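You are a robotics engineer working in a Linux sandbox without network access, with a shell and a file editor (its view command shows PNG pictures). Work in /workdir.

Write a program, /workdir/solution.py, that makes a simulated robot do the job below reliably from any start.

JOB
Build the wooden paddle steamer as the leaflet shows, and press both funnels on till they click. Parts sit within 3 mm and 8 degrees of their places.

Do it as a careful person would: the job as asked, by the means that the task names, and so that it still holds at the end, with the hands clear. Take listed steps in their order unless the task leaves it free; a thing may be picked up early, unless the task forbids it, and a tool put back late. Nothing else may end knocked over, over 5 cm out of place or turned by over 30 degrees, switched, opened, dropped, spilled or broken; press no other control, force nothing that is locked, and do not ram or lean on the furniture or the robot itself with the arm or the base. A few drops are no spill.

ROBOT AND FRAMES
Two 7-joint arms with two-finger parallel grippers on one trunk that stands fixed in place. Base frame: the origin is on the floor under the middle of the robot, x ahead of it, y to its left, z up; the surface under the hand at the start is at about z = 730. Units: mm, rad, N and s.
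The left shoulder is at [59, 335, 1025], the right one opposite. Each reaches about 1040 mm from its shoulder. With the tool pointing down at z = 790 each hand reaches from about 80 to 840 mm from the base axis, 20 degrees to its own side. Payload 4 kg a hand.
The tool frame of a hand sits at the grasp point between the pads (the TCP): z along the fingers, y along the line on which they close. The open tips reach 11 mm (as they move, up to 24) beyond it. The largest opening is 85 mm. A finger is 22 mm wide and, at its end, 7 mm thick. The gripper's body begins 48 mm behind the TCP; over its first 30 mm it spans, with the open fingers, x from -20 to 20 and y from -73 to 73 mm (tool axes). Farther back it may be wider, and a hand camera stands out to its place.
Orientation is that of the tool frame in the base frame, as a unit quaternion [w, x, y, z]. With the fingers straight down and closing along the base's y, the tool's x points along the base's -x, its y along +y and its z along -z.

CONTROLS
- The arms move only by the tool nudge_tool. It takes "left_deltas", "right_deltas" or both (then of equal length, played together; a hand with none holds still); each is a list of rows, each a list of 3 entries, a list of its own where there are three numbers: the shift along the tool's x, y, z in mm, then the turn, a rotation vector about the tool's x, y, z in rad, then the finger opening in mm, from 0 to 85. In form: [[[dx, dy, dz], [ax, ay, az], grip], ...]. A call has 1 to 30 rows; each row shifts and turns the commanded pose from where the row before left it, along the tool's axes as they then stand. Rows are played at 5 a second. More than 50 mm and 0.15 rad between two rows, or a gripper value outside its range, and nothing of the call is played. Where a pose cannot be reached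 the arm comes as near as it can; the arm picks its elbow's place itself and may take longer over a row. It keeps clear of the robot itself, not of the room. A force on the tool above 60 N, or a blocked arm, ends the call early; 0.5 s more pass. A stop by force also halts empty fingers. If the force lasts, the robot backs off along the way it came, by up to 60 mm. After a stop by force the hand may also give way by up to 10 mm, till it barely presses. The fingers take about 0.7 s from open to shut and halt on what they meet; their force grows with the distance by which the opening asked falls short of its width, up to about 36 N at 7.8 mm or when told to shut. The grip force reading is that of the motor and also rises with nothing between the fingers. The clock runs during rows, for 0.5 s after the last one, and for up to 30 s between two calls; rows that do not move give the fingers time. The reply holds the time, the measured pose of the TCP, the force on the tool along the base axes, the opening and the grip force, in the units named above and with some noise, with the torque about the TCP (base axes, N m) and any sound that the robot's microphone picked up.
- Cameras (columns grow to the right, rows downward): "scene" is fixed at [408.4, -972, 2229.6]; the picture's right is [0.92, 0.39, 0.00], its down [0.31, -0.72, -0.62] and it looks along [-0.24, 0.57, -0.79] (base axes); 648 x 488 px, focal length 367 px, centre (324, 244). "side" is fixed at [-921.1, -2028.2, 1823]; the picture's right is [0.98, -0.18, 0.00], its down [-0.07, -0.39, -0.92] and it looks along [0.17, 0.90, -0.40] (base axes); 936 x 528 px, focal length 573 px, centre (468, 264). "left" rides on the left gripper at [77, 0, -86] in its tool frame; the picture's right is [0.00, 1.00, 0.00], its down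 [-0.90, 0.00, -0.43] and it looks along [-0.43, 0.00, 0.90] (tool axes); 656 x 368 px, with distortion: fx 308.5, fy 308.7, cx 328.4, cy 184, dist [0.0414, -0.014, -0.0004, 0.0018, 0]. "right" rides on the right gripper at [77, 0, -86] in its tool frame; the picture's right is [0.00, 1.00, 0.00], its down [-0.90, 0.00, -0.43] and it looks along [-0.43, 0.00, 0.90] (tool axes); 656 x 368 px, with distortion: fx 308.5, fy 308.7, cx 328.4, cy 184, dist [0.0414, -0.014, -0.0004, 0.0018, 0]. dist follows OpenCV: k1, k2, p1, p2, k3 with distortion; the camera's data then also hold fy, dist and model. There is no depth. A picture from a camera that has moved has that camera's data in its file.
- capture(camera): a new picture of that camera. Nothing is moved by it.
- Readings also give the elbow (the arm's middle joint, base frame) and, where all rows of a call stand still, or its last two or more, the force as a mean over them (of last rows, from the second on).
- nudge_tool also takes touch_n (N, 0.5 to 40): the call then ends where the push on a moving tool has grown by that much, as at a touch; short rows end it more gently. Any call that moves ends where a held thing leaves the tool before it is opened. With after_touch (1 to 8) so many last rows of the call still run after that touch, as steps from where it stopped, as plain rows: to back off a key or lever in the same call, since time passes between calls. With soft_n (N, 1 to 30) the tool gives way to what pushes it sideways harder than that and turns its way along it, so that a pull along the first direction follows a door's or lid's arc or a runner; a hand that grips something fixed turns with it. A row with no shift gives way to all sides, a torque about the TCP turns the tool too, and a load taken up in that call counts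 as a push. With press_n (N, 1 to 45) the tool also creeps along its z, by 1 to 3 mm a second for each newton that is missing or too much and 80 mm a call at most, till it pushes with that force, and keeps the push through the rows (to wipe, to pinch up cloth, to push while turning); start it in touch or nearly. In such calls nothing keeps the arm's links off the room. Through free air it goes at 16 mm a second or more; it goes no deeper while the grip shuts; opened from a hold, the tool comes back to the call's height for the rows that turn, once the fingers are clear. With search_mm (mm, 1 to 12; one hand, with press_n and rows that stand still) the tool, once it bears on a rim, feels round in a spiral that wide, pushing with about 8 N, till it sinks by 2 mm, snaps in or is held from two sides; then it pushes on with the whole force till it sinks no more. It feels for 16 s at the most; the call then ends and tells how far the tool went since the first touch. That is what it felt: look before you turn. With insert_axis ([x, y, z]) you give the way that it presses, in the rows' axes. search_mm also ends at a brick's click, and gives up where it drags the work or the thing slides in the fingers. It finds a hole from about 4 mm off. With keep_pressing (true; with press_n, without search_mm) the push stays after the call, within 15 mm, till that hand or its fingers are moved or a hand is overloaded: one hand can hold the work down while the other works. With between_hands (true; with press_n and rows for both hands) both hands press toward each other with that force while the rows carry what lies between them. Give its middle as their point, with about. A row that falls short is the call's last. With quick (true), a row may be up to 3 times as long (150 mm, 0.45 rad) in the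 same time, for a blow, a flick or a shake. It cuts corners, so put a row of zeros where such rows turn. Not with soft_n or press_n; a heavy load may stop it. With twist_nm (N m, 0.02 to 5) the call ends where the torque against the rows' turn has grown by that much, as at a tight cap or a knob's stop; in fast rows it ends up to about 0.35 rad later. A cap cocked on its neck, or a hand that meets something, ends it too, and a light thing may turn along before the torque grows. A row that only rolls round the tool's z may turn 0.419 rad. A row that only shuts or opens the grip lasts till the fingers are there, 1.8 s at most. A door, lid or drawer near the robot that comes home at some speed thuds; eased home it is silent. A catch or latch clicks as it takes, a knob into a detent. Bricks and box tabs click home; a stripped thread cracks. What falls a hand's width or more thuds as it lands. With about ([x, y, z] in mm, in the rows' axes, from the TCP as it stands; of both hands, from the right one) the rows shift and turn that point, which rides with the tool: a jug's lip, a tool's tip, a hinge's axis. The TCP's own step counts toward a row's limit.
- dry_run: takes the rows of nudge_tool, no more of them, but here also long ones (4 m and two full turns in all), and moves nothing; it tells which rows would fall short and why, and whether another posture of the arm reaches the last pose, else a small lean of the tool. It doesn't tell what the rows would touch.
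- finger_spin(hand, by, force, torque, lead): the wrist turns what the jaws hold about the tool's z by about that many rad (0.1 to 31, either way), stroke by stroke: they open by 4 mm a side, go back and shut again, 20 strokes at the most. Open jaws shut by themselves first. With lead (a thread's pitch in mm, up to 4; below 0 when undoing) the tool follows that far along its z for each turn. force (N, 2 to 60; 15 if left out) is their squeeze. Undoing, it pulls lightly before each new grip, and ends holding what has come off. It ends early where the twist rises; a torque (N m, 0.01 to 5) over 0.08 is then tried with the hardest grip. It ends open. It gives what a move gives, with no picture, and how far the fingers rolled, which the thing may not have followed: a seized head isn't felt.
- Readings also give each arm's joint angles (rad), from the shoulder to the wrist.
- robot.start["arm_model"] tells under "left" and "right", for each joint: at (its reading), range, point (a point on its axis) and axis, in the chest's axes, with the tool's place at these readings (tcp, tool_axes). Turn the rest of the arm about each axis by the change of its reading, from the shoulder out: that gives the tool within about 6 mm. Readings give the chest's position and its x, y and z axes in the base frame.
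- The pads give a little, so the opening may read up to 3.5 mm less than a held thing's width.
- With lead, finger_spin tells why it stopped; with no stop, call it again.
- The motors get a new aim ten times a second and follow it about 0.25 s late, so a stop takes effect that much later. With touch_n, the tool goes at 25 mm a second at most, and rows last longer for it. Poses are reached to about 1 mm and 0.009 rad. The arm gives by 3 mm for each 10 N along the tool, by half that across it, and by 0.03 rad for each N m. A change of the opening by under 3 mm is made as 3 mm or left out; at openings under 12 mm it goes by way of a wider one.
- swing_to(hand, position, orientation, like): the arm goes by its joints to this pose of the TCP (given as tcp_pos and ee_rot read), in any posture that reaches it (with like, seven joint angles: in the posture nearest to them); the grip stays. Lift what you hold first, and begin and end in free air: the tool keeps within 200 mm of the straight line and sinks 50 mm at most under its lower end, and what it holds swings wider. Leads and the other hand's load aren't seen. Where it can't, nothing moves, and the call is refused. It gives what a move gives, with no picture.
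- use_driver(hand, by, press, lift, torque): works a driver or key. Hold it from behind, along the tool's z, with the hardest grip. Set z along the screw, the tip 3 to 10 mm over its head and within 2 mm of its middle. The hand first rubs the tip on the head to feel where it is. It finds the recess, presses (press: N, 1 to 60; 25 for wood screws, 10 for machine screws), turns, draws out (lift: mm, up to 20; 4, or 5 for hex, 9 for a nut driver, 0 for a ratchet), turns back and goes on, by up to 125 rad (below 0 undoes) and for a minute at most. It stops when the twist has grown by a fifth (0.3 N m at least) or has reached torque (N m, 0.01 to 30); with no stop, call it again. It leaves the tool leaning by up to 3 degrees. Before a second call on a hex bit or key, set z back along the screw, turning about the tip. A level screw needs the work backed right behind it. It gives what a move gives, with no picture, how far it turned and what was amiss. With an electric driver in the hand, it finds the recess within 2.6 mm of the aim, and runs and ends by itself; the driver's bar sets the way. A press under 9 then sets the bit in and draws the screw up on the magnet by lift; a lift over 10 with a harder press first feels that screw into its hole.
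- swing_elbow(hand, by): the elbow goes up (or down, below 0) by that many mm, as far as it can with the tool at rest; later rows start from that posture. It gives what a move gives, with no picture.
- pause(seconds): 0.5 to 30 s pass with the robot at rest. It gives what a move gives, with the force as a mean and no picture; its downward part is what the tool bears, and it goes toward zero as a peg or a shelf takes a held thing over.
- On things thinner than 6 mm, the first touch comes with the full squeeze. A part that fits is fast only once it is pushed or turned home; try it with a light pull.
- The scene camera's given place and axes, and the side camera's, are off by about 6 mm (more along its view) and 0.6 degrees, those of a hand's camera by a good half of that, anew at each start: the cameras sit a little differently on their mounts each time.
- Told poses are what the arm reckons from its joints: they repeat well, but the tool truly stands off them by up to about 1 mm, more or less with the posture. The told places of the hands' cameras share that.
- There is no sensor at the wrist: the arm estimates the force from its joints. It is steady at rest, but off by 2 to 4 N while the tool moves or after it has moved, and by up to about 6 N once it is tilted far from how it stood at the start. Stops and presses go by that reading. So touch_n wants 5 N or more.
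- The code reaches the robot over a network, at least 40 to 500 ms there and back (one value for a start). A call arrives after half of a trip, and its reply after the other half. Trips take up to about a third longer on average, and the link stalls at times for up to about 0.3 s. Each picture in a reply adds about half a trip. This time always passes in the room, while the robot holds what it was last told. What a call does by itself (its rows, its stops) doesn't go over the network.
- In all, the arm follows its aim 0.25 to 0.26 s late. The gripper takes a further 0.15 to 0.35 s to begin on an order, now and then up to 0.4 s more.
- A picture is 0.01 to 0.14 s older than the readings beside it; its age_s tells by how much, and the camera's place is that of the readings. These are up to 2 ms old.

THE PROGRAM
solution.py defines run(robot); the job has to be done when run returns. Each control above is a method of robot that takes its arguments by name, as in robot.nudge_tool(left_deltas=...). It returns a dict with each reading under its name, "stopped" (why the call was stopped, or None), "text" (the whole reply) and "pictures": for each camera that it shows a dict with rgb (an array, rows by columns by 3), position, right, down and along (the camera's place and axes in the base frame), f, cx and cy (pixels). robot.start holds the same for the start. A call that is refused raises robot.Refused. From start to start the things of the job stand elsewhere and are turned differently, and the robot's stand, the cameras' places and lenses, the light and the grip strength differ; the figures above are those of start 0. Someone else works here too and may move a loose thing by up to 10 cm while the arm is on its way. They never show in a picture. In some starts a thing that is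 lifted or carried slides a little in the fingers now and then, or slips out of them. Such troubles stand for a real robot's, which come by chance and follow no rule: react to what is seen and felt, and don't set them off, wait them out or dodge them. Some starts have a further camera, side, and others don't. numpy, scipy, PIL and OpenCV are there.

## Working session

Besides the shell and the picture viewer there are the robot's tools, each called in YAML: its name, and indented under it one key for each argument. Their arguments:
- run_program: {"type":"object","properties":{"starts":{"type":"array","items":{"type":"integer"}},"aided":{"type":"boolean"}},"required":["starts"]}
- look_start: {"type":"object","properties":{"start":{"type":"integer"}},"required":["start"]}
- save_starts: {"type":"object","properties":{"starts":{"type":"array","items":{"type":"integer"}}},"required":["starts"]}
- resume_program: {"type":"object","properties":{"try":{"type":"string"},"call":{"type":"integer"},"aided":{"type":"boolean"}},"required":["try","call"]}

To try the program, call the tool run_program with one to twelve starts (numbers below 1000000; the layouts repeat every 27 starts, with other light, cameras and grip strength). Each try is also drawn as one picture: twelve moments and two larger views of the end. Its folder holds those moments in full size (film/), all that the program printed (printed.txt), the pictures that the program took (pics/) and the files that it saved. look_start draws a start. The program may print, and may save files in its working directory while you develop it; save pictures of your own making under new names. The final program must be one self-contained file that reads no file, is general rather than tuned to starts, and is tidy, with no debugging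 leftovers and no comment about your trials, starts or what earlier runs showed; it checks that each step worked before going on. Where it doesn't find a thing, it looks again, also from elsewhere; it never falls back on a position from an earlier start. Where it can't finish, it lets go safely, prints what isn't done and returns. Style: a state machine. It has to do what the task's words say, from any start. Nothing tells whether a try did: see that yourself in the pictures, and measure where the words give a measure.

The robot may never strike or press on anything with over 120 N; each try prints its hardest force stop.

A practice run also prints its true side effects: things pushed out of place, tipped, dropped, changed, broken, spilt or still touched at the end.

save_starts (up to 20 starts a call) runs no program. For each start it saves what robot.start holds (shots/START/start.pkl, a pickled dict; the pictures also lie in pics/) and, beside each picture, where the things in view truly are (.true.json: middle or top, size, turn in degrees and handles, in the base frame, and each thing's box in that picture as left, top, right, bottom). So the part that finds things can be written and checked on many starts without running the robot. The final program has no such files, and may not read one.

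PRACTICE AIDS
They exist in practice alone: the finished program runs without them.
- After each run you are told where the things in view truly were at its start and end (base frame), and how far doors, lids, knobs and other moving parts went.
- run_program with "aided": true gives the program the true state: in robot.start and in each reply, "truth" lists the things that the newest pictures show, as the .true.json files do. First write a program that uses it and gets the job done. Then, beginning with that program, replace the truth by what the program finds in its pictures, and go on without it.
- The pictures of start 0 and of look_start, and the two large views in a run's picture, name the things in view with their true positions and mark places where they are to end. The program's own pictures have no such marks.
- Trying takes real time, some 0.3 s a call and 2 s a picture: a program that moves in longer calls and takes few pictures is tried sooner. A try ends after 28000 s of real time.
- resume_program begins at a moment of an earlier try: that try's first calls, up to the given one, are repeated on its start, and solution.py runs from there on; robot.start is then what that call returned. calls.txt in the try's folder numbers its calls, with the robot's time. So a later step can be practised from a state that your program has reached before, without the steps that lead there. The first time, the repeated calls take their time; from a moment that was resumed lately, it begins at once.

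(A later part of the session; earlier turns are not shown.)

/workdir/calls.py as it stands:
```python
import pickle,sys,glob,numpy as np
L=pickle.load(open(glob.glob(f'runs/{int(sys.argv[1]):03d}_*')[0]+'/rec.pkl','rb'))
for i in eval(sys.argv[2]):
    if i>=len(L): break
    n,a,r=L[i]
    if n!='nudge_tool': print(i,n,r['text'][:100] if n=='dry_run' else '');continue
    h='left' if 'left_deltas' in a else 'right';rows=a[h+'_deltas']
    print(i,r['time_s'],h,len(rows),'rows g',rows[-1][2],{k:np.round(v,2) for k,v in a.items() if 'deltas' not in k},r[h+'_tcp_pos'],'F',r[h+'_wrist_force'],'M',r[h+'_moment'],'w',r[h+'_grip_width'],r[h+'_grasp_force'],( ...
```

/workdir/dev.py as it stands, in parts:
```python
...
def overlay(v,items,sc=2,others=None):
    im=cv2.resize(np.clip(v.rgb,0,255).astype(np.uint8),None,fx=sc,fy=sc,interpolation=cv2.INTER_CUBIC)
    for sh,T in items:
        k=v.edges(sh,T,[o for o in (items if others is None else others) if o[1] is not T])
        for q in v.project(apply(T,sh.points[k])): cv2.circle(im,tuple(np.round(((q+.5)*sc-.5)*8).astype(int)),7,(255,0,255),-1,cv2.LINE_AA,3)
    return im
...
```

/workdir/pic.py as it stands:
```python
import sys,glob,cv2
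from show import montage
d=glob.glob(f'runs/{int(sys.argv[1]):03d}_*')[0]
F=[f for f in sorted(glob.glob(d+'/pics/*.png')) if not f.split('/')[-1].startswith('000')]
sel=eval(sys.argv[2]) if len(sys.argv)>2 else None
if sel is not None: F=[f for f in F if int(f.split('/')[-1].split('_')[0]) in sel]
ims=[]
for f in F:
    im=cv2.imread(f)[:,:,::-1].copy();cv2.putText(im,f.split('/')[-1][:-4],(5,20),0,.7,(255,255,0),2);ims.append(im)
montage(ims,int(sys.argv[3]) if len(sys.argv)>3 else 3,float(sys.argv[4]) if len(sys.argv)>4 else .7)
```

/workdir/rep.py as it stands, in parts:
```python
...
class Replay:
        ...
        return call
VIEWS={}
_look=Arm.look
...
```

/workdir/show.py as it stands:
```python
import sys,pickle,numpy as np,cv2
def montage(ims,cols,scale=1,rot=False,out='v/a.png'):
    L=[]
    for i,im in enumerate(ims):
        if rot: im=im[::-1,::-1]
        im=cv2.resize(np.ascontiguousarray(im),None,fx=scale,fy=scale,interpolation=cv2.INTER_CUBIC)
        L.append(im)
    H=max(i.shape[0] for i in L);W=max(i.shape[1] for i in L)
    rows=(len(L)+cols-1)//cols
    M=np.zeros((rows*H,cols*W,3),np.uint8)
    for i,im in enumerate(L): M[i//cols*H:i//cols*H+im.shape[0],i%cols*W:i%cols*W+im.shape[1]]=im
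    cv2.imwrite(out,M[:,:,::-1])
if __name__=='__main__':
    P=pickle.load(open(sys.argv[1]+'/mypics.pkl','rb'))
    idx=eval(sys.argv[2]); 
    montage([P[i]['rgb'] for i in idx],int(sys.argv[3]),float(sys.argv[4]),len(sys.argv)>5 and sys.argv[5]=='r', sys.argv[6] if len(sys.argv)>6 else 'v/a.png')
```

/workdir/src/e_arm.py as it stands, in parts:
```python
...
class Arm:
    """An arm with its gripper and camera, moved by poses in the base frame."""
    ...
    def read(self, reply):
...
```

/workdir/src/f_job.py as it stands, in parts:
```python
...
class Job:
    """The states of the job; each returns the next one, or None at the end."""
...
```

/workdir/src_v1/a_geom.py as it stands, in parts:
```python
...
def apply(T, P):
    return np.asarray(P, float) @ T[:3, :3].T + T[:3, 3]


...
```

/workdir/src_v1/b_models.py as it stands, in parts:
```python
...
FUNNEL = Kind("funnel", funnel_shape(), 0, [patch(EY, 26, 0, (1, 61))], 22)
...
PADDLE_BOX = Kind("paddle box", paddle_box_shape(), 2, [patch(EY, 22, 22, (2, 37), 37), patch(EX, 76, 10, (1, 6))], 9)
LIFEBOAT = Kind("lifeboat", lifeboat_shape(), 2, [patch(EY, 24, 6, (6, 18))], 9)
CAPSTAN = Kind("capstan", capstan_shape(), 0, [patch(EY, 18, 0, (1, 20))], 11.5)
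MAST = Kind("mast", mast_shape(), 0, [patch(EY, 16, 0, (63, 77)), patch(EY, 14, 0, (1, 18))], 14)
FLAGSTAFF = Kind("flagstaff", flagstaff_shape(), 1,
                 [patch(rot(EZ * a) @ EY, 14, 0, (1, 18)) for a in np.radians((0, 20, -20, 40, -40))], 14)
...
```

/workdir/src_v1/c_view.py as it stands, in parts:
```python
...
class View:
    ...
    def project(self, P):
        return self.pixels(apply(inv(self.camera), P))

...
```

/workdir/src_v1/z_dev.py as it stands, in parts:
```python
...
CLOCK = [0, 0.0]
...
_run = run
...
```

View /workdir/runs/012_start0/film.png

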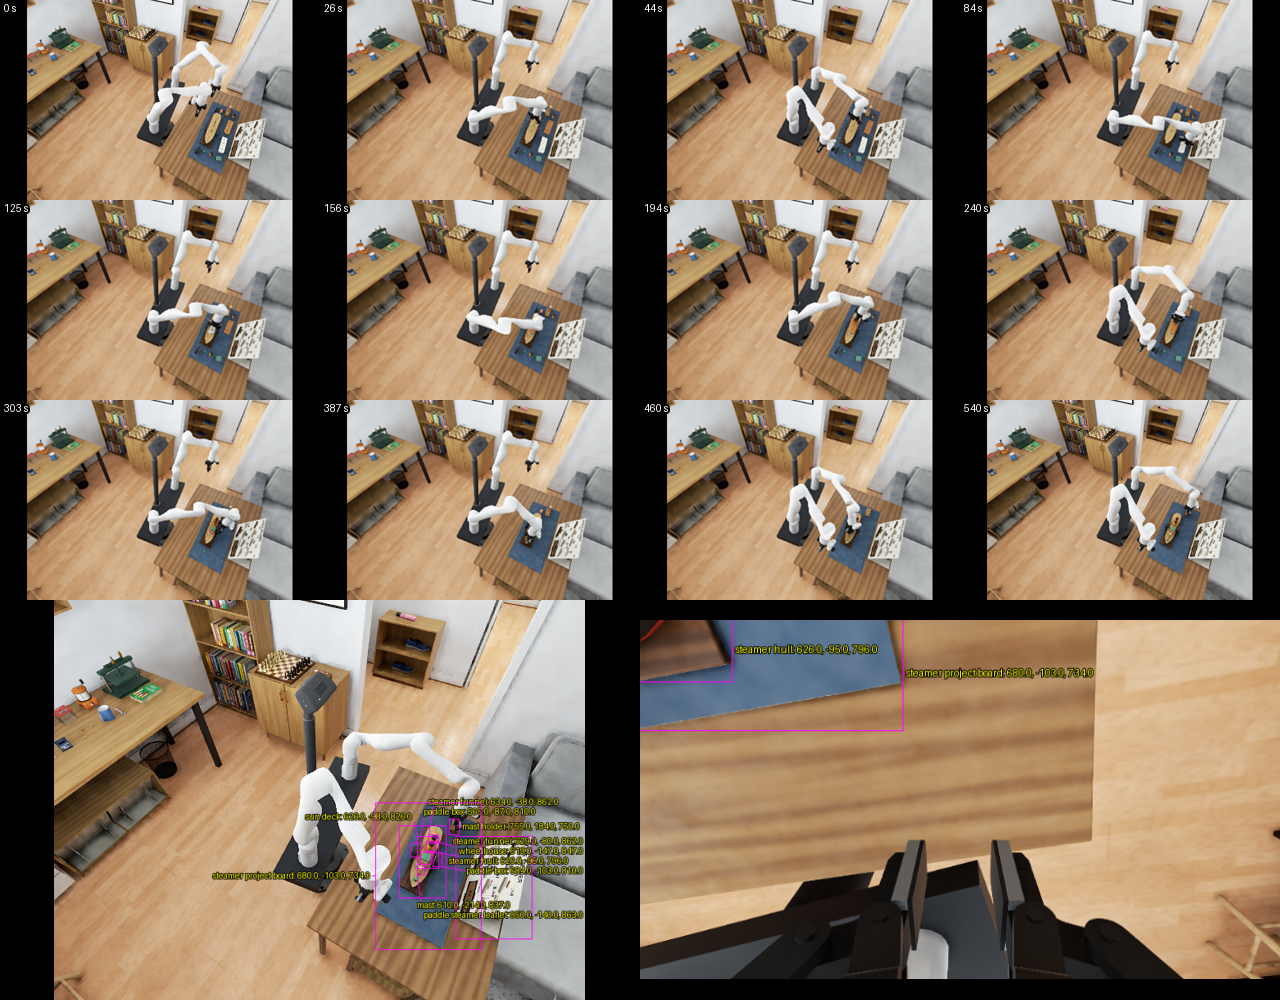

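```bash
cd /workdir && sed -n 175,222p runs/012_start0/printed.txt | cut -c1-230 | sed 's/\["\(left\|right\) joints allow[^"]*"//'; ls runs/012_start0/pics | grep png | tr '\n' ' '; python calls.py 12 "list(range(102,110))+list(range(128,136))"
```

```text
[214 379s] width 17.7 [ 0.3 -0.8  2.3]
[217 382s] held [0.31 0.95] (0.1 0.2 0.4|-0.0 -0.2 -0.0) sd [0.46 0.14 0.57]
[217 382s] hull [0.55 0.34] (0.4 -0.6 0.5|-0.0 -0.0 0.2)
[217 382s] off (-0.1 -1.2 35.8|-0.2 -0.4 -0.0)
[219 383s] held [0.31 0.94] (-0.1 0.0 0.1|-0.0 0.2 0.0) sd [0.45 0.13 0.58]
[219 383s] hull [0.47 0.32] (0.0 0.3 0.4|-0.0 -0.0 0.1)
[219 383s] off (0.4 1.2 16.1|0.2 0.4 -0.0)
[221 384s] held [0.32 0.95] (-0.1 -0.0 0.1|-0.0 0.1 0.0) sd [0.45 0.13 0.56]
[221 384s] hull [0.43 0.31] (-0.1 -0.3 -0.0|-0.0 0.0 0.0)
[221 384s] off (0.2 -0.3 15.7|-0.1 -0.2 -0.0)
[222 387s] insert False [0.09 0.11 0.11] [-2.7 -0.3  5.8]
[225 390s] verify [0.47 1.  ] (-0.2 0.1 -0.0|0.3 0.4 -0.0)
[225 390s] == lifeboat left 5.2 w 24 pitch -24 [-12.41   0.    31.17] 40 34
[232 400s] close look 0.61 1.0 (-0.3 0.1 0.4|0.0 0.0 -0.1)
[235 404s] at take (0.4 0.9 1.5|0.1 0.0 -0.1) 0.54 0.71 (0.7 -0.0 -0.7|-0.0 0.0 -0.2)
[236 406s] width 23.7 [-0.3 -0.1  2.1]
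[240 415s] held [0.29 0.98] (1.1 0.0 -0.4|-0.0 0.1 0.0) sd [0.18 0.79 0.5 ]
[240 415s] hull [0.4  0.41] (-0.1 0.2 -0.1|0.0 -0.0 -0.3)
[240 415s] off (-1.2 -1.0 33.8|-0.2 0.5 0.1)
[242 416s] held [0.42 0.98] (1.5 -0.0 -0.7|0.0 -1.1 -0.0) sd [0.16 0.7  0.44]
[242 416s] hull [0.3  0.42] (1.1 -0.2 -0.1|0.0 -0.1 -0.0)
[242 416s] off (-0.9 -0.0 13.3|-0.1 -1.0 0.0)
[244 417s] held [0.52 0.98] (0.8 -0.1 -0.8|-0.0 0.0 -0.0) sd [0.16 0.57 0.38]
[244 417s] hull [0.48 0.42] (-0.3 -0.5 0.1|-0.0 -0.0 -0.3)
[244 417s] off (-1.2 0.7 15.8|0.3 0.2 0.4)
[246 418s] held [0.49 0.98] (0.4 -0.1 -0.6|-0.0 0.1 0.0) sd [0.15 0.54 0.36]
[246 418s] hull [0.42 0.42] (0.4 -0.4 0.1|-0.0 -0.0 -0.2)
[246 418s] off (-0.9 0.3 13.6|-0.2 0.1 0.0)
[248 419s] held [0.49 0.98] (0.2 -0.0 -0.3|-0.0 0.2 0.0) sd [0.15 0.53 0.35]
[248 419s] hull [0.46 0.41] (-0.3 0.0 0.4|0.0 -0.0 -0.0)
[248 419s] off (-0.6 -0.7 14.6|-0.1 0.3 0.1)
[250 422s] insert True [ 0.71 -0.35 10.41] [-1.   1.6 -0.5]
[251 425s] push 10 {} None [-3.6  2.5  9.9] ]
[251 425s] left [ 0.91 -0.35 10.31]
[252 431s] push 10 {'search_mm': 3} stopped in row 8 (left hand): it sank and bears again, or is held from two sides; the commanded pose is now the measured one [-0.1  2.   0.3] ["left joints allow a turn about the tool's z of: [5
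[252 431s] left [0.21 3.85 0.81]
[255 434s] verify [0.67 1.  ] (-1.3 -0.2 0.2|0.2 1.1 0.7)
[255 434s] == mast left 2.6 w 16 pitch 16 [ 4.43  0.   87.15] 32 26
[260 442s] close look 0.64 1.0 (0.1 0.1 -0.1|-0.0 -0.0 1.0)
[263 447s] at take (-0.7 -0.7 0.4|-0.3 0.2 0.0) 0.5 1.0 (-0.1 0.2 -0.3|0.1 -0.0 0.3)
[264 449s] width 16.1 [-1.4  2.   0.2]
[267 454s] held [0.37 0.97] (-0.2 -0.1 0.2|0.1 0.1 0.0) sd [0.28 0.21 0.86]
[267 454s] hull [0.59 0.41] (-1.8 0.8 -0.8|-0.0 0.0 0.0)
[267 454s] off (-0.9 0.8 38.9|-0.3 0.1 0.0)
[269 456s] held [0.38 0.97] (-0.1 -0.0 0.2|0.0 0.2 0.0) sd [0.29 0.21 0.86]
[269 456s] hull [0.6 0.4] (0.2 -0.2 -0.4|-0.0 0.0 -0.0)
[269 456s] off (0.3 -1.2 18.9|0.1 -0.1 0.0)
[271 456s] held [0.39 0.97] (-0.1 0.0 0.1|0.0 -0.0 0.0) sd [0.28 0.21 0.86]
000_left.png 000_right.png 000_scene.png 000_side.png 009_right.png 013_right.png 017_right.png 021_right.png 027_left.png 030_left.png 034_left.png 038_left.png 047_right.png 051_right.png 056_right.png 059_right.png 061_right.png 063_right.png 065_right.png 073_right.png 079_right.png 082_right.png 087_right.png 089_right.png 091_right.png 093_right.png 096_right.png 102_right.png 108_right.png 111_right.png 116_right.png 118_right.png 120_right.png 122_right.png 134_right.png 141_left.png 145_left.png 149_left.png 152_left.png 163_left.png 171_right.png 174_right.png 179_right.png 181_right.png 185_right.png 191_right.png 194_right.png 198_right.png 201_right.png 203_right.png 210_right.png 214_right.png 217_right.png 222_right.png 224_right.png 226_right.png 228_right.png 230_right.png 238_right.png 243_right.png 246_right.png 250_right.png 252_right.png 254_right.png 259_right.png 266_left.png 269_left.png 275_left.png 277_left.png 279_left.png 281_left.png 283_left.png 290_left.png 296_left.png 299_left.png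 303_left.png 305_left.png 307_left.png 312_left.png 317_left.png 320_left.png 325_left.png 331_left.png 336_left.png 341_left.png 344_left.png 349_left.png 354_left.png 358_left.png 363_left.png 368_left.png 371_left.png 376_left.png 381_left.png 385_left.png 102 181.0 right 16 rows g 0.0 {'touch_n': np.int64(12)} [634.2, -37.9, 907.3] F [-1.3, 0.2, 1.8] M [0.07, 0.08, -0.13] w 25.5 35.8 stopped in row 7 (right hand): the force on the tool changed by as muc [] 
103 184.4 right 14 rows g 0.0 {'press_n': np.int64(10), 'insert_axis': array([ 0.07, -0.  ,  1.  ])} [634.2, -37.8, 907.3] F [-3.3, -0.7, 9.5] M [-0.03, 0.18, -0.14] w 25.5 35.9  [] 
104 194.3 right 14 rows g 0.0 {'press_n': np.int64(10), 'insert_axis': array([0.07, 0.  , 1.  ]), 'search_mm': np.int64(3)} [634.0, -39.5, 886.2] F [-1.5, -0.1, 3.0] M [0.03, 0.03, -0.05] w 25.5 35.9 stopped in row 14 (right hand): it sank and bears again, or is held fr [] 
105 196.5 right 8 rows g 0.0 {'press_n': np.int64(15), 'insert_axis': array([0.06, 0.03, 1.  ])} [633.8, -39.3, 884.7] F [-4.5, -0.9, 14.3] M [-0.22, 0.22, -0.1] w 25.5 35.7  ['heard:snap'] 
106 198.7 right 8 rows g 0.0 {'press_n': np.int64(25), 'insert_axis': array([0.05, 0.02, 1.  ])} [633.9, -39.3, 884.7] F [-7.8, -3.0, 24.7] M [-0.28, 0.34, -0.11] w 25.5 35.9  [] 
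107 200.8 right 8 rows g 0.0 {'press_n': np.int64(35), 'insert_axis': array([0.05, 0.03, 1.  ])} [634.5, -39.5, 878.1] F [-7.6, -4.3, 34.0] M [-0.27, 0.5, -0.1] w 25.5 36.3  [] 
108 203.0 right 8 rows g 0.0 {'press_n': np.int64(45), 'insert_axis': array([0.05, 0.03, 1.  ])} [634.9, -39.7, 876.8] F [-11.6, -6.2, 44.2] M [-0.4, 0.59, -0.1] w 26.0 35.6  [] 
109 205.0 right 1 rows g 36.0 {} [635.2, -39.5, 876.9] F [-0.4, -0.9, 1.4] M [0.23, 0.04, -0.04] w 36.9 0.1  [] 
128 231.8 left 16 rows g 0.0 {'touch_n': np.int64(12)} [628.9, -76.0, 887.0] F [-1.0, 2.1, 6.0] M [-0.25, -0.03, 0.06] w 25.5 36.2  [] 
129 233.3 left 5 rows g 0.0 {'press_n': np.int64(10), 'insert_axis': array([-0.28, -0.  ,  0.96])} [628.9, -76.1, 886.8] F [-1.9, 3.0, 9.7] M [-0.17, 0.04, 0.03] w 25.5 35.9  [] 
130 239.9 left 4 rows g 0.0 {'press_n': np.int64(10), 'insert_axis': array([-0.28, -0.  ,  0.96]), 'search_mm': np.int64(3)} [628.1, -75.7, 885.7] F [2.3, 0.0, 2.8] M [-0.09, 0.15, 0.01] w 25.5 35.9 stopped in row 4 (left hand): it sank and bears again, or is held from ['heard:snap'] 
131 242.0 left 8 rows g 0.0 {'press_n': np.int64(15), 'insert_axis': array([-0.3 ,  0.02,  0.95])} [628.1, -75.6, 885.7] F [-1.0, 2.8, 14.8] M [0.06, 0.41, 0.03] w 25.5 35.7  [] 
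132 244.2 left 8 rows g 0.0 {'press_n': np.int64(25), 'insert_axis': array([-0.3 ,  0.02,  0.95])} [628.2, -75.7, 885.6] F [-4.1, 5.7, 24.5] M [0.0, 0.52, -0.03] w 25.5 36.2  [] 
133 246.4 left 8 rows g 0.0 {'press_n': np.int64(35), 'insert_axis': array([-0.31,  0.02,  0.95])} [628.3, -76.9, 875.9] F [-6.4, 5.6, 27.2] M [-0.32, 0.87, 0.07] w 26.0 36.1  [] 
134 248.6 left 8 rows g 0.0 {'press_n': np.int64(45), 'insert_axis': array([-0.32,  0.03,  0.95])} [629.0, -77.9, 856.9] F [-7.7, 6.4, 43.1] M [-0.15, 1.19, 0.09] w 26.0 35.3  [] 
135 250.6 left 1 rows g 36.0 {} [629.0, -77.8, 856.7] F [0.0, 1.5, 0.4] M [-0.17, -0.16, 0.08] w 36.4 0.1  [] 
```

```bash
cd /workdir && python pic.py 12 "[116,122,198,201,222,250,275,303,320,317,210,238]" 3 1
```

```text
(no output)
```

View /workdir/v/a.png

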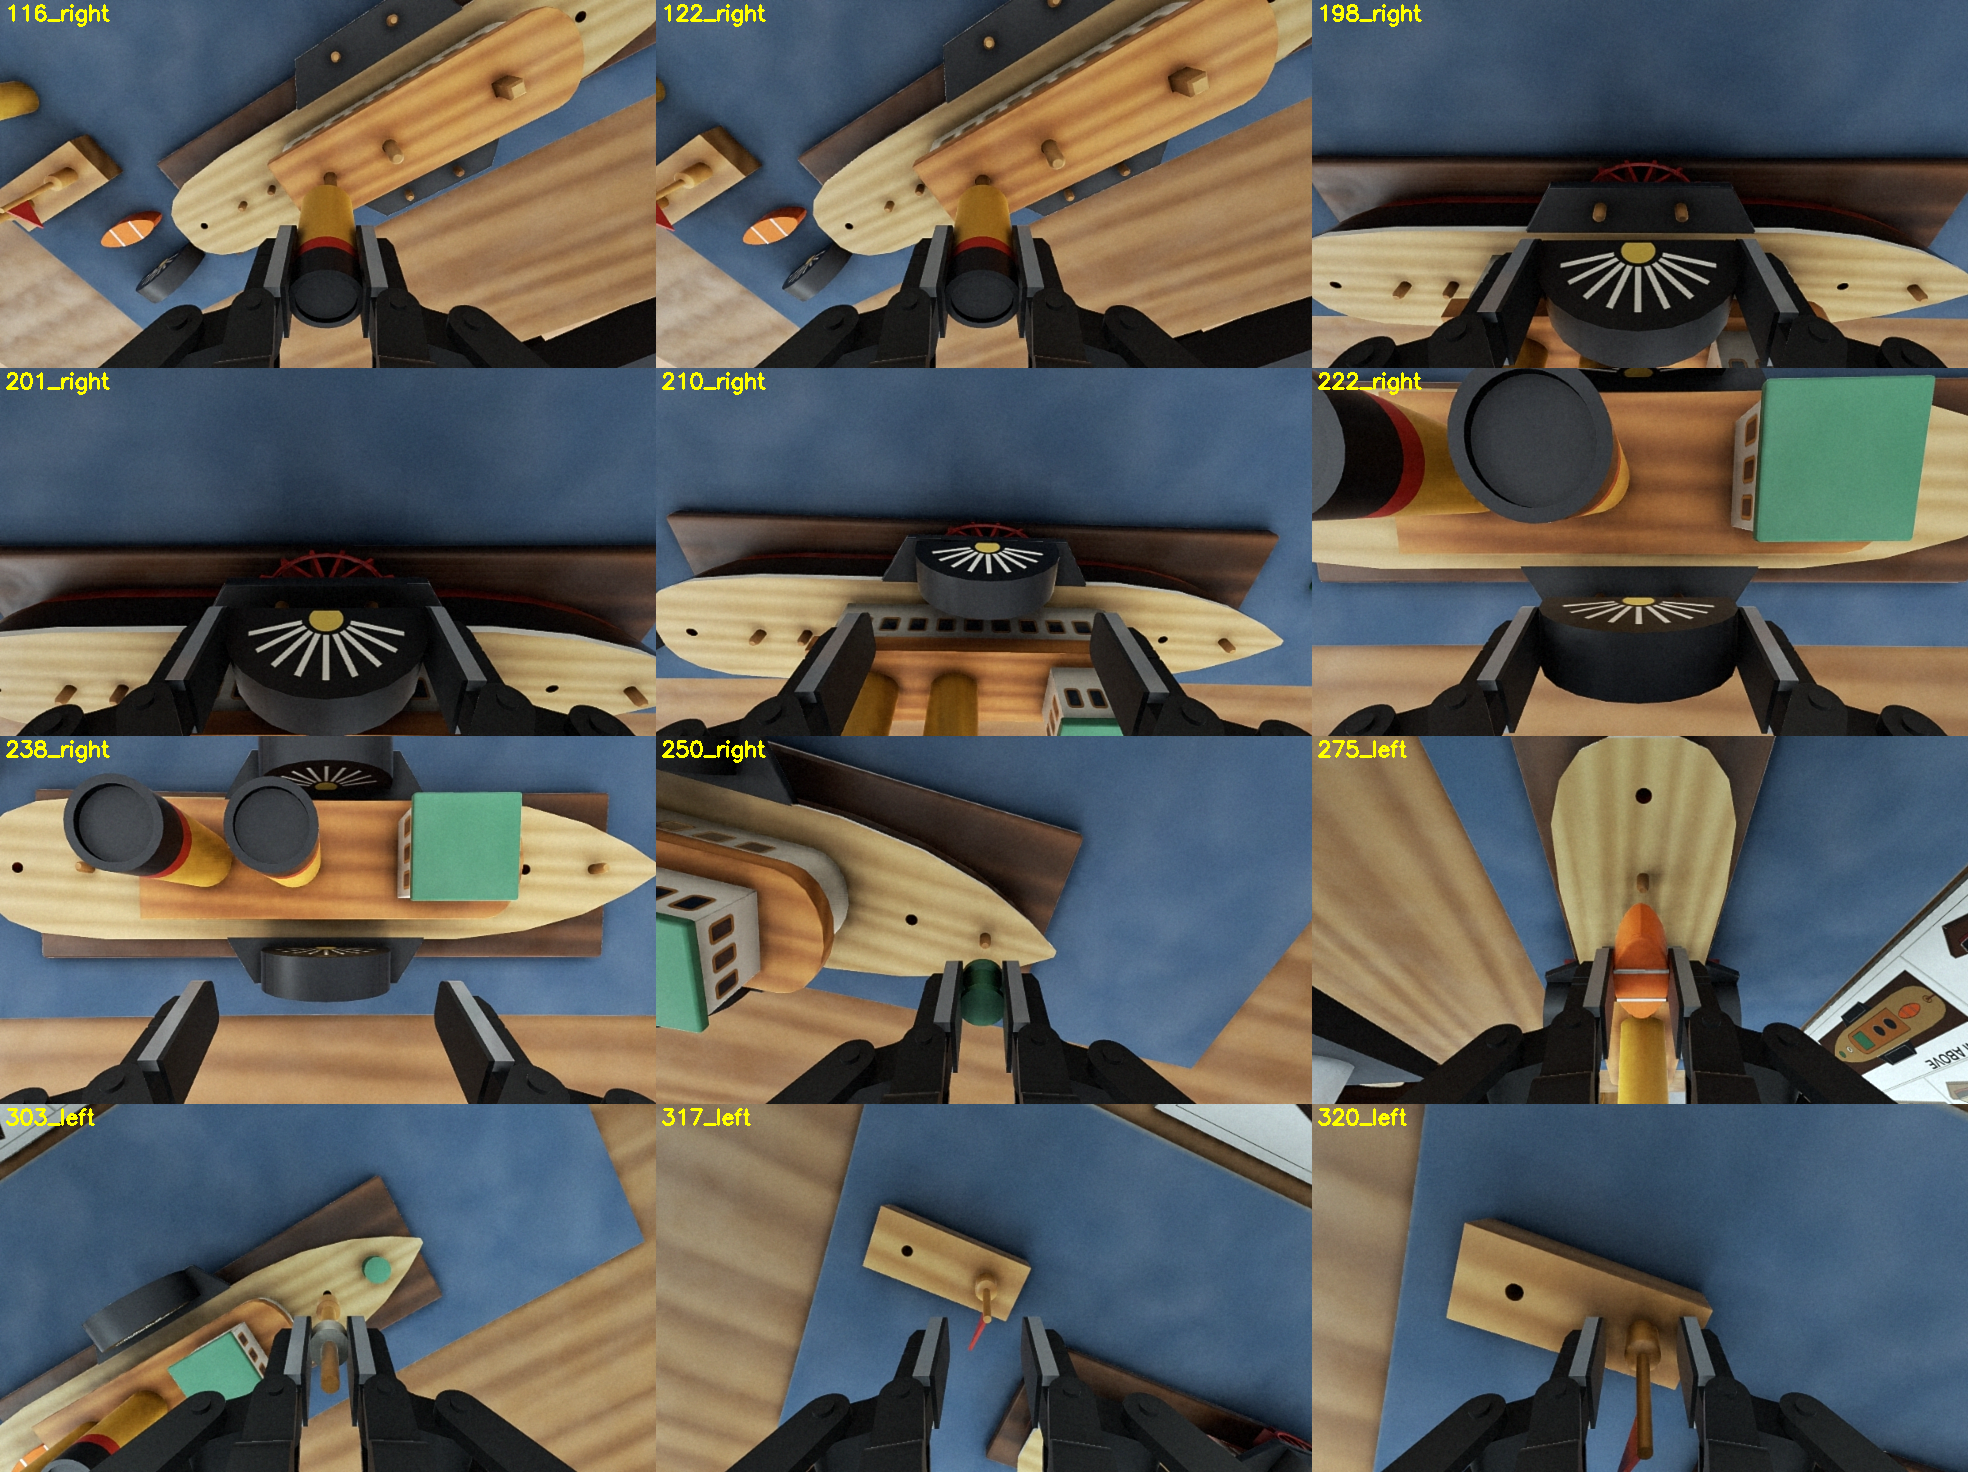

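```bash
cd /workdir && python - <<'EOF'
s=open('rep.py').read()
i=s.index('VIEWS={}')
s=s[:i]+'''VIEWS={};FITS={}
_look=Arm.look
def look(self):
    v=_look(self);VIEWS[CLOCK[0]]=v;return v
Arm.look=look
_ag=agreement
import dev
def agreement(shape,T,view,others):
    r=_ag(shape,T,view,others);FITS.setdefault(CLOCK[0],[]).append((shape,T,view,others,r));return r
dev.agreement=agreement
JOB=[]
_init=Job.__init__
def init(s,r): _init(s,r);JOB.append(s)
Job.__init__=init
def replay(run,upto=10**9):
    JOB.clear()
    try: dev._run(Replay(run,upto))
    except Stop: pass
    return JOB[0]
def crop(c,shape=None,sc=3,pad=25,both=True):
    sh,T,v,o,r=[f for f in FITS[c] if shape is None or f[0] is shape][-1]
    uv=v.project(apply(T,sh.corners));a=np.clip(uv.min(0)-pad,0,v.size).astype(int)*sc;b=np.clip(uv.max(0)+pad,0,v.size).astype(int)*sc
    v2=type('V',(),{})();g=np.clip(255*(np.clip(v.rgb,0,255)/255)**.7,0,255);keep=v.rgb;v.rgb=g
    im=overlay(v,[(sh,T)],sc,o)[a[1]:b[1],a[0]:b[0]].copy();v.rgb=keep
    cv2.putText(im,'%d %.2f'%(c,r[0]),(3,16),0,.55,(255,255,0),2);return im
if __name__=='__main__': replay(int(sys.argv[1]),int(sys.argv[2]) if len(sys.argv)>2 else 10**9)
'''
open('rep.py','w').write(s)
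EOF
cat > o4.py <<'EOF'
from rep import *
job=replay(12,290)
L=[(95,FUNNEL),(111,FUNNEL),(125,FUNNEL),(165,PADDLE_BOX),(169,PADDLE_BOX),(179,PADDLE_BOX),(190,PADDLE_BOX),(205,PADDLE_BOX),(217,CAPSTAN),(240,LIFEBOAT),(267,MAST),(283,FLAGSTAFF)]
montage([crop(c,k.shape,pad=12) for c,k in L],4)
EOF
time python o4.py > /tmp/o4.txt; tail -3 /tmp/o4.txt
```

```text
[288 481s]    review mast holder 0.9 1.0 (-0.5 0.3 -0.1|-0.0 -0.0 -0.3)
[288 481s] search flagstaff [0.32 0.31 0.29 0.06]
[288 481s] == flagstaff left 2.6 w 14 pitch 8 [-2.1  -0.77 27.18] 30 24
real	0m57.190s
user	1m12.870s
sys	0m1.289s
```

View /workdir/v/a.png

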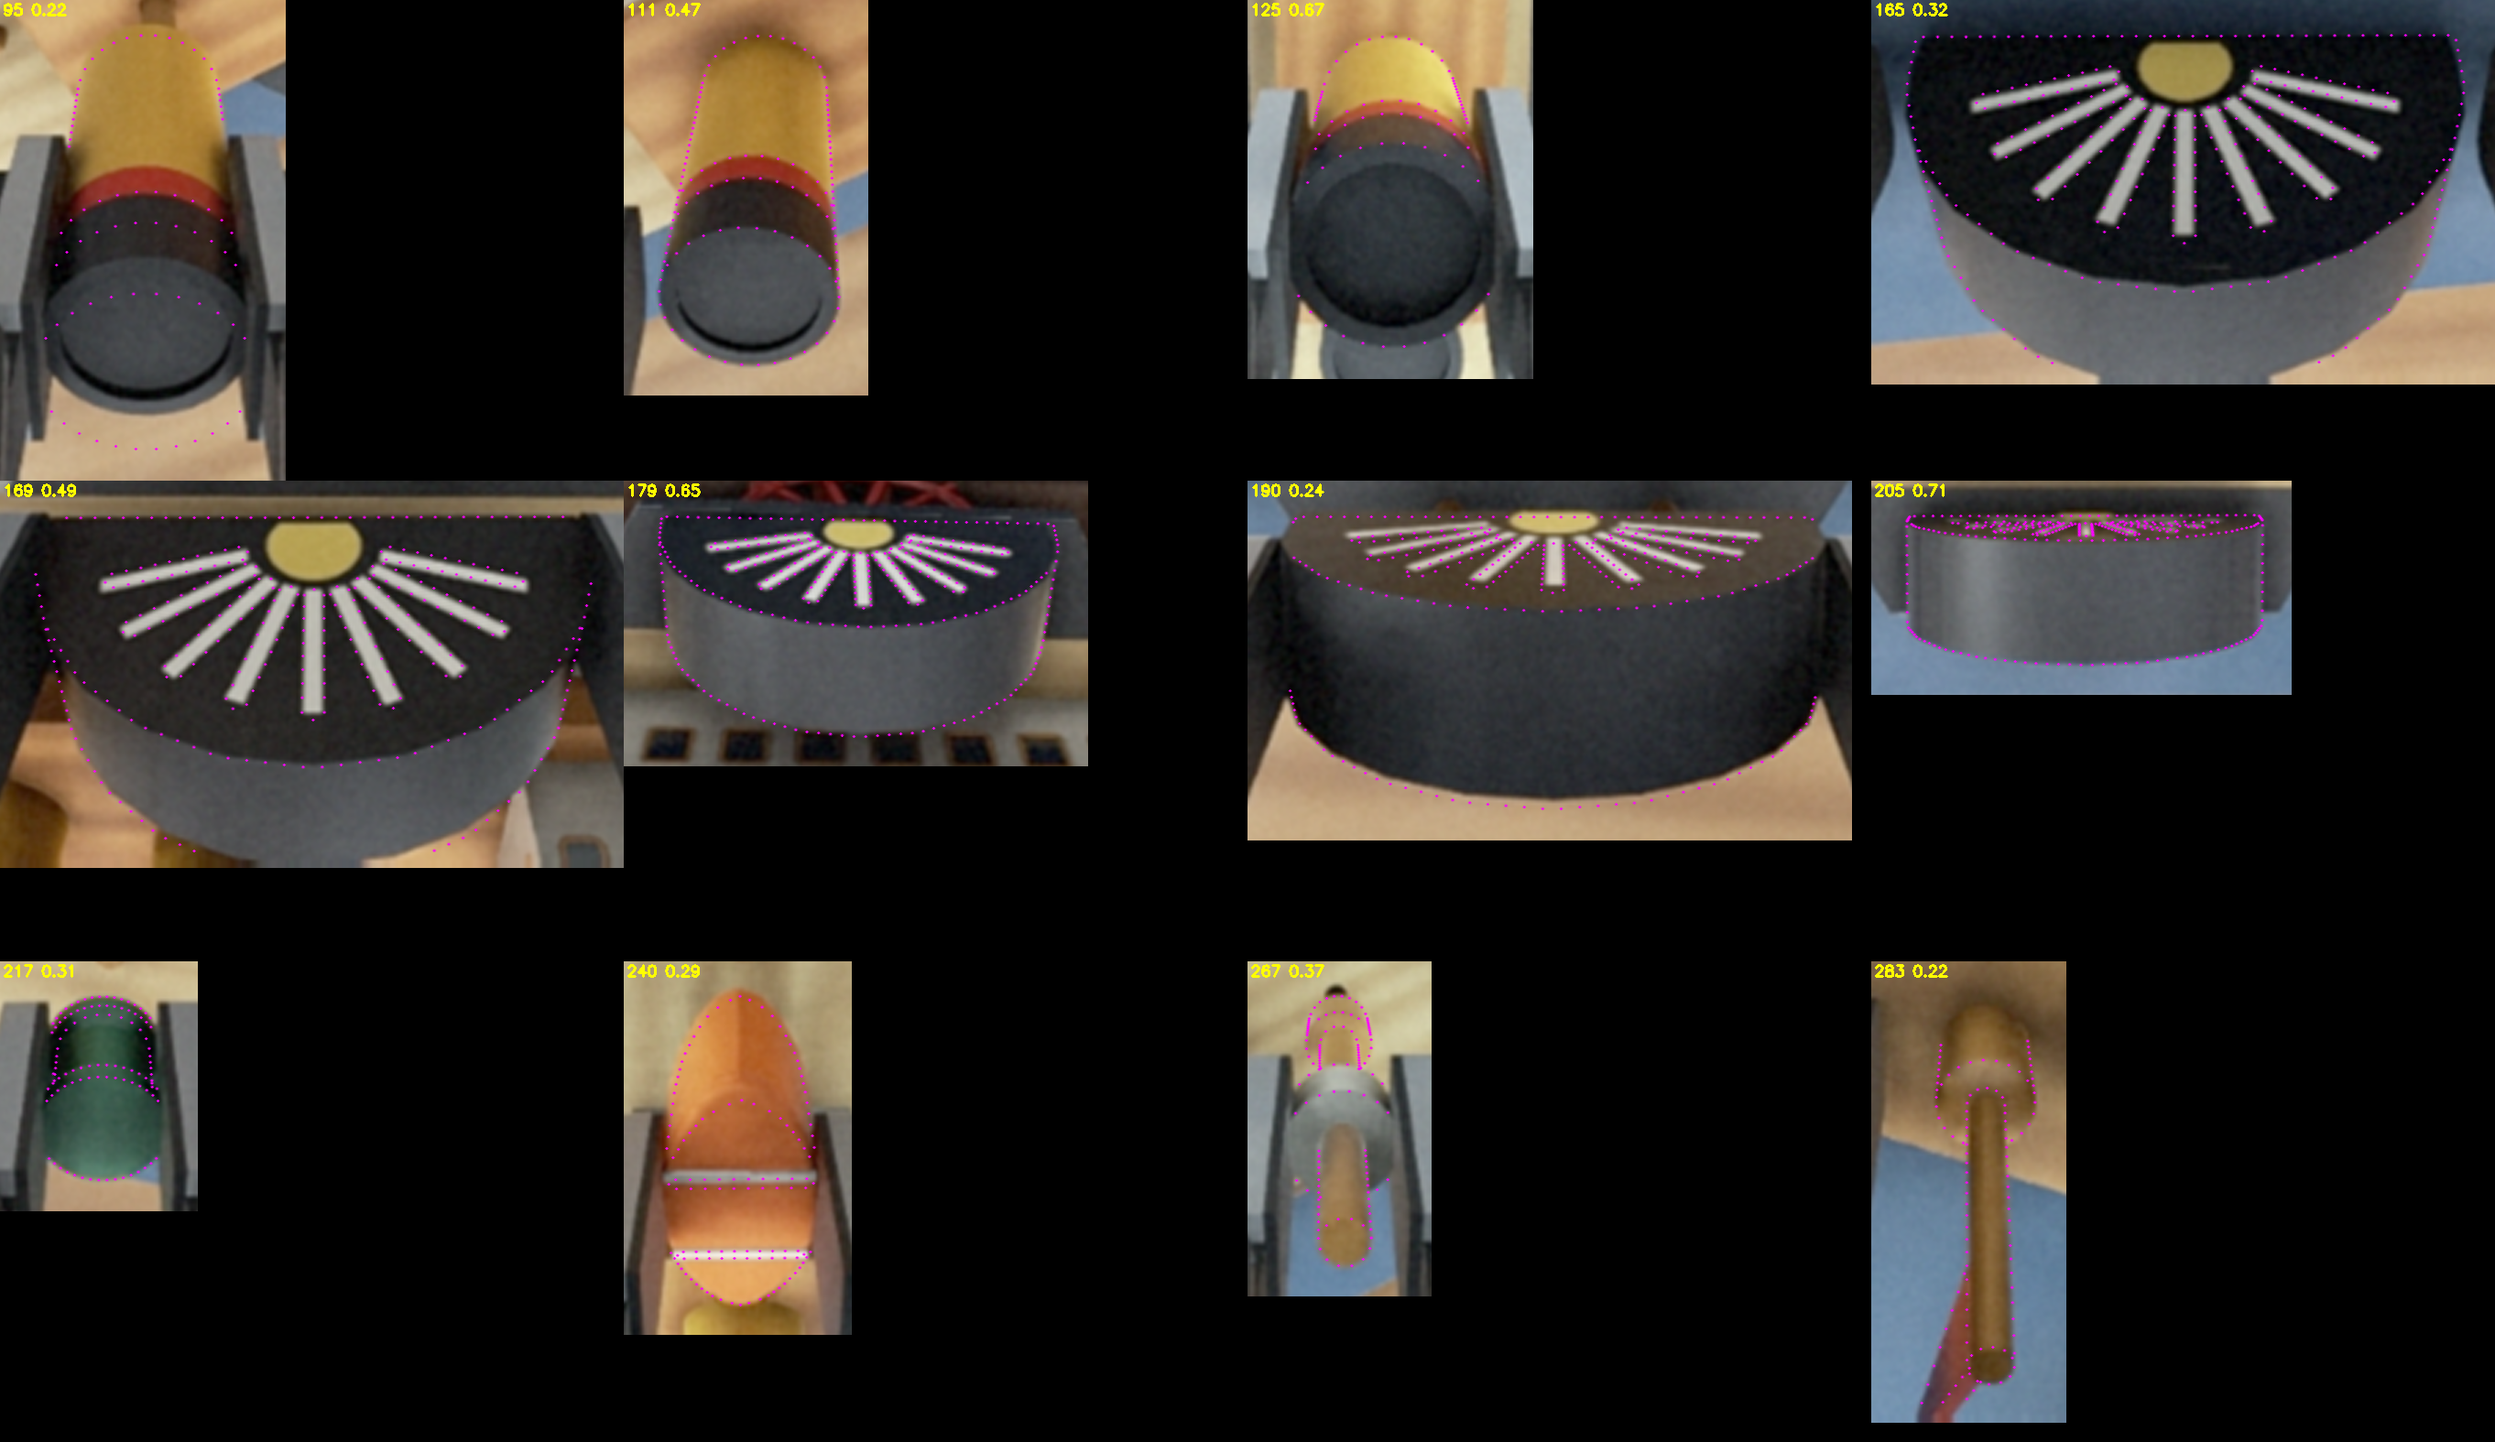

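```bash
cd /workdir && cat ident.py; sed -n 1,60p id5.py
```

```text
exec(open('old_geom.py').read()+open('old_view.py').read())
import pickle
from show import montage
np.set_printoptions(suppress=True,linewidth=170,precision=3)
def crude_hand(w=85):
    s=Shape()
    for g in(-1,1):
        y=sorted([g*(w/2-1),g*(w/2+10)]); s.prism(oblong(-13,13,*y),-30,13+13*(w<70),'black',edges=False)
        y=sorted([g*(w/2-8),g*(w/2+35)]); s.loft([at(oblong(-20,20,*y),-60),at(oblong(-15,15,*sorted([g*(w/2),g*(w/2+22)])),-8)],'black',edges=False)
    s.prism(oblong(-24,24,-80,80),-130,-38,'black',edges=False)
    s.skin=-1.5
    return s.done()
def overlay(v,items,others=(),sc=3,crop=None,reach=2):
    im=cv2.resize(v.rgb.astype(np.uint8),None,fx=sc,fy=sc,interpolation=cv2.INTER_CUBIC)
    al=[]
    for sh,T in items:
        k,uv,n=v.edges(sh,T,[o for o in others if o[0] is not sh]); al.append(uv)
        for q in uv: cv2.circle(im,tuple(np.round(((q+.5)*sc-.5)*8).astype(int)),10,(255,0,255),-1,cv2.LINE_AA,3)
    if crop:
        al=np.vstack(al)
        if not len(al): return im[:10,:10]
        c=((al.min(0)+al.max(0))/2*sc).astype(int)
        im=cv2.getRectSubPix(im,crop,(float(c[0]),float(c[1])))
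    return im
def identify(build,par,free,T,views,mounts,cal=False,pose_dof=(0,1,2,5),reaches=(8,6,4,3,2,2,2),others=(),wob=(0.3,0.001),prior=3.0):
    """par: dict"""
    names=list(free)
    hands=sorted({v.hand for v in views})
    par0=dict(par)
    wobs=[np.zeros(6) for v in views]
    for reach in reaches:
        sh=build(par).done()
        dP=[]
        for n in names:
            p=dict(par);p[n]+=0.01; dP.append((build(p).done(sh.counts).points-sh.points)/0.01)
        dP=np.array(dP).reshape(len(names),len(sh.points),3)
        npar=len(names)+6+6*len(hands)+6*len(views)
        A=np.zeros((npar,npar));b=np.zeros(npar);res=[]
        for vi,v in enumerate(views):
            k,uv,n=v.edges(sh,T,[(crude_hand(v.opening),v.tool)]+list(others))
            if len(k)<3: res.append(np.nan);continue
            off,st=v.snap_to_edges(uv,n,reach)
            P=apply(T,sh.points[k]);g=v.pull(P,n)
            J=np.zeros((len(k),npar))
            J[:,:len(names)]=np.einsum('pkj,kj->kp',dP[:,k],g@T[:3,:3])
            o=len(names);J[:,o:o+3]=g;J[:,o+3:o+6]=np.cross(P-T[:3,3],g)
            Rt=v.tool[:3,:3]
            Jt=-np.c_[g@Rt,np.cross(P-v.tool[:3,3],g)@Rt]
            o+=6+6*hands.index(v.hand);J[:,o:o+6]=Jt
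            o=len(names)+6+6*len(hands)+6*vi;J[:,o:o+6]=Jt
            w=sh.weights[k]*np.clip((st-6)/30,0,1)/(1+(off/(0.25*reach))**2)/0.6**2/4
            A+=J.T@(J*w[:,None]);b+=J.T@(w*off);res.append(np.sqrt((w*off**2).sum()/max(w.sum(),1e-9)))
        sig=np.r_[[prior]*len(names),[(30 if i<3 else 1) if i in pose_dof else 1e-6 for i in range(6)],([5]*3+[.02]*3 if cal else [1e-6]*6)*len(hands),([wob[0]]*3+[wob[1]]*3)*len(views)]
        x0=np.r_[[par[n]-par0[n] for n in names],np.zeros(6+6*len(hands)),np.concatenate(wobs)]
        d=np.linalg.solve(A+np.diag(1/sig**2),b-x0/sig**2); sd=np.sqrt(np.diag(np.linalg.inv(A+np.diag(1/sig**2))))
        for i,n in enumerate(names): par[n]+=d[i]
        o=len(names);T=twisted(T,d[o:o+6]);o+=6
        for h in hands: mounts[h]=twisted(mounts[h],d[o:o+6],np.zeros(3));o+=6
        for vi,v in enumerate(views):
            v.tool=v.tool@twisted(np.eye(4),d[o:o+6]);wobs[vi]+=d[o:o+6];o+=6
    print('res',np.array(res))
    print('{'+', '.join(f"{n}={par[n]:.2f}({sd[i]:.2f})" for i,n in enumerate(names))+'}')
    print('T',T[:3,3],np.degrees(rotvec(T[:3,:3])))
    if cal:
        for h in hands: D=mounts[h]@inv(MOUNT);print(h,mounts[h][:3,3]-MOUNT[:3,3],np.degrees(rotvec(D[:3,:3])))
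        print('wob',np.array(wobs).std(0)*[1,1,1,1000,1000,1000])
    return par,T
def load(run,mounts):
    P=pickle.load(open(run+'/mypics.pkl','rb'))
    return [View(p,p['cam'],p.get('w',85),mounts) for p in P]
exec(open('o2.py').read().split("if __name__")[0])
V4=load('runs/004_start0',mounts)
def leaf(p):
    s=Shape(5).prism(square(1),-500,-499,'black',edges=False)
    n=unit([0,-p['h'],p['d']])
    return s.mark([(-p['w'],0,p['z']),(p['w'],0,p['z']),(p['w'],p['d'],p['h']),(-p['w'],p['d'],p['h'])],n,'white')
from scipy.optimize import least_squares
pts=[(0,[(1443-309)/2.2,(810-628)/2.2],(-1,0)),(0,[(1443-1076)/2.2,(810-637)/2.2],(1,0)),(1,[(1443-977)/2.2,(1620-1467)/2.2],(1,0))]
ln=[(0,[(1443-1180)/2.2,(810-85)/2.2]),(0,[(1443-800)/2.2,(810-28)/2.2]),(0,[(1443-195)/2.2,(810-35)/2.2])]
def f(x):
    T=TH@planar(x[0],x[1],-9,0);r=[]
    for i,uv,(a,b) in pts: r+=list(V4[i].project(apply(T,[a*x[2],0,0]))-uv)
    return r
x=least_squares(f,[0,230,200]).x;print(x)
p=dict(w=x[2],z=0.5,d=2*(327-x[1]),h=266)
T=TH@planar(x[0],x[1],-9,0)
p,T=identify(leaf,p,['w','d','h'],T,V4+[V[0],V[5],V[6],V[9],V[11]],mounts,reaches=(25,20,15,10,6,4,3),prior=30,wob=(1e-4,1e-7))
print(inv(TH)@T)
def base(p): 
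    s=Shape(4).prism(square(1),-500,-499,'black',edges=False);return s.mark(at(oblong(-p['a'],p['a'],-p['b'],p['b']),p['z']),EZ,'brown')
identify(base,dict(a=203,b=60,z=10),['a','b','z'],TH,V[:14],mounts,reaches=(10,6,4,3),prior=10,wob=(1e-4,1e-7),others=[(Shape().prism(oblong(-200,200,-42,42),11,52,'b').prism(oblong(-60,60,-70,70),11,52,'b').done(),TH)],pose_dof=())
montage([overlay(V4[0],[(leaf(p).done(),T)],sc=1.3),overlay(V[9],[(leaf(p).done(),T)],sc=1.3)],2)
```

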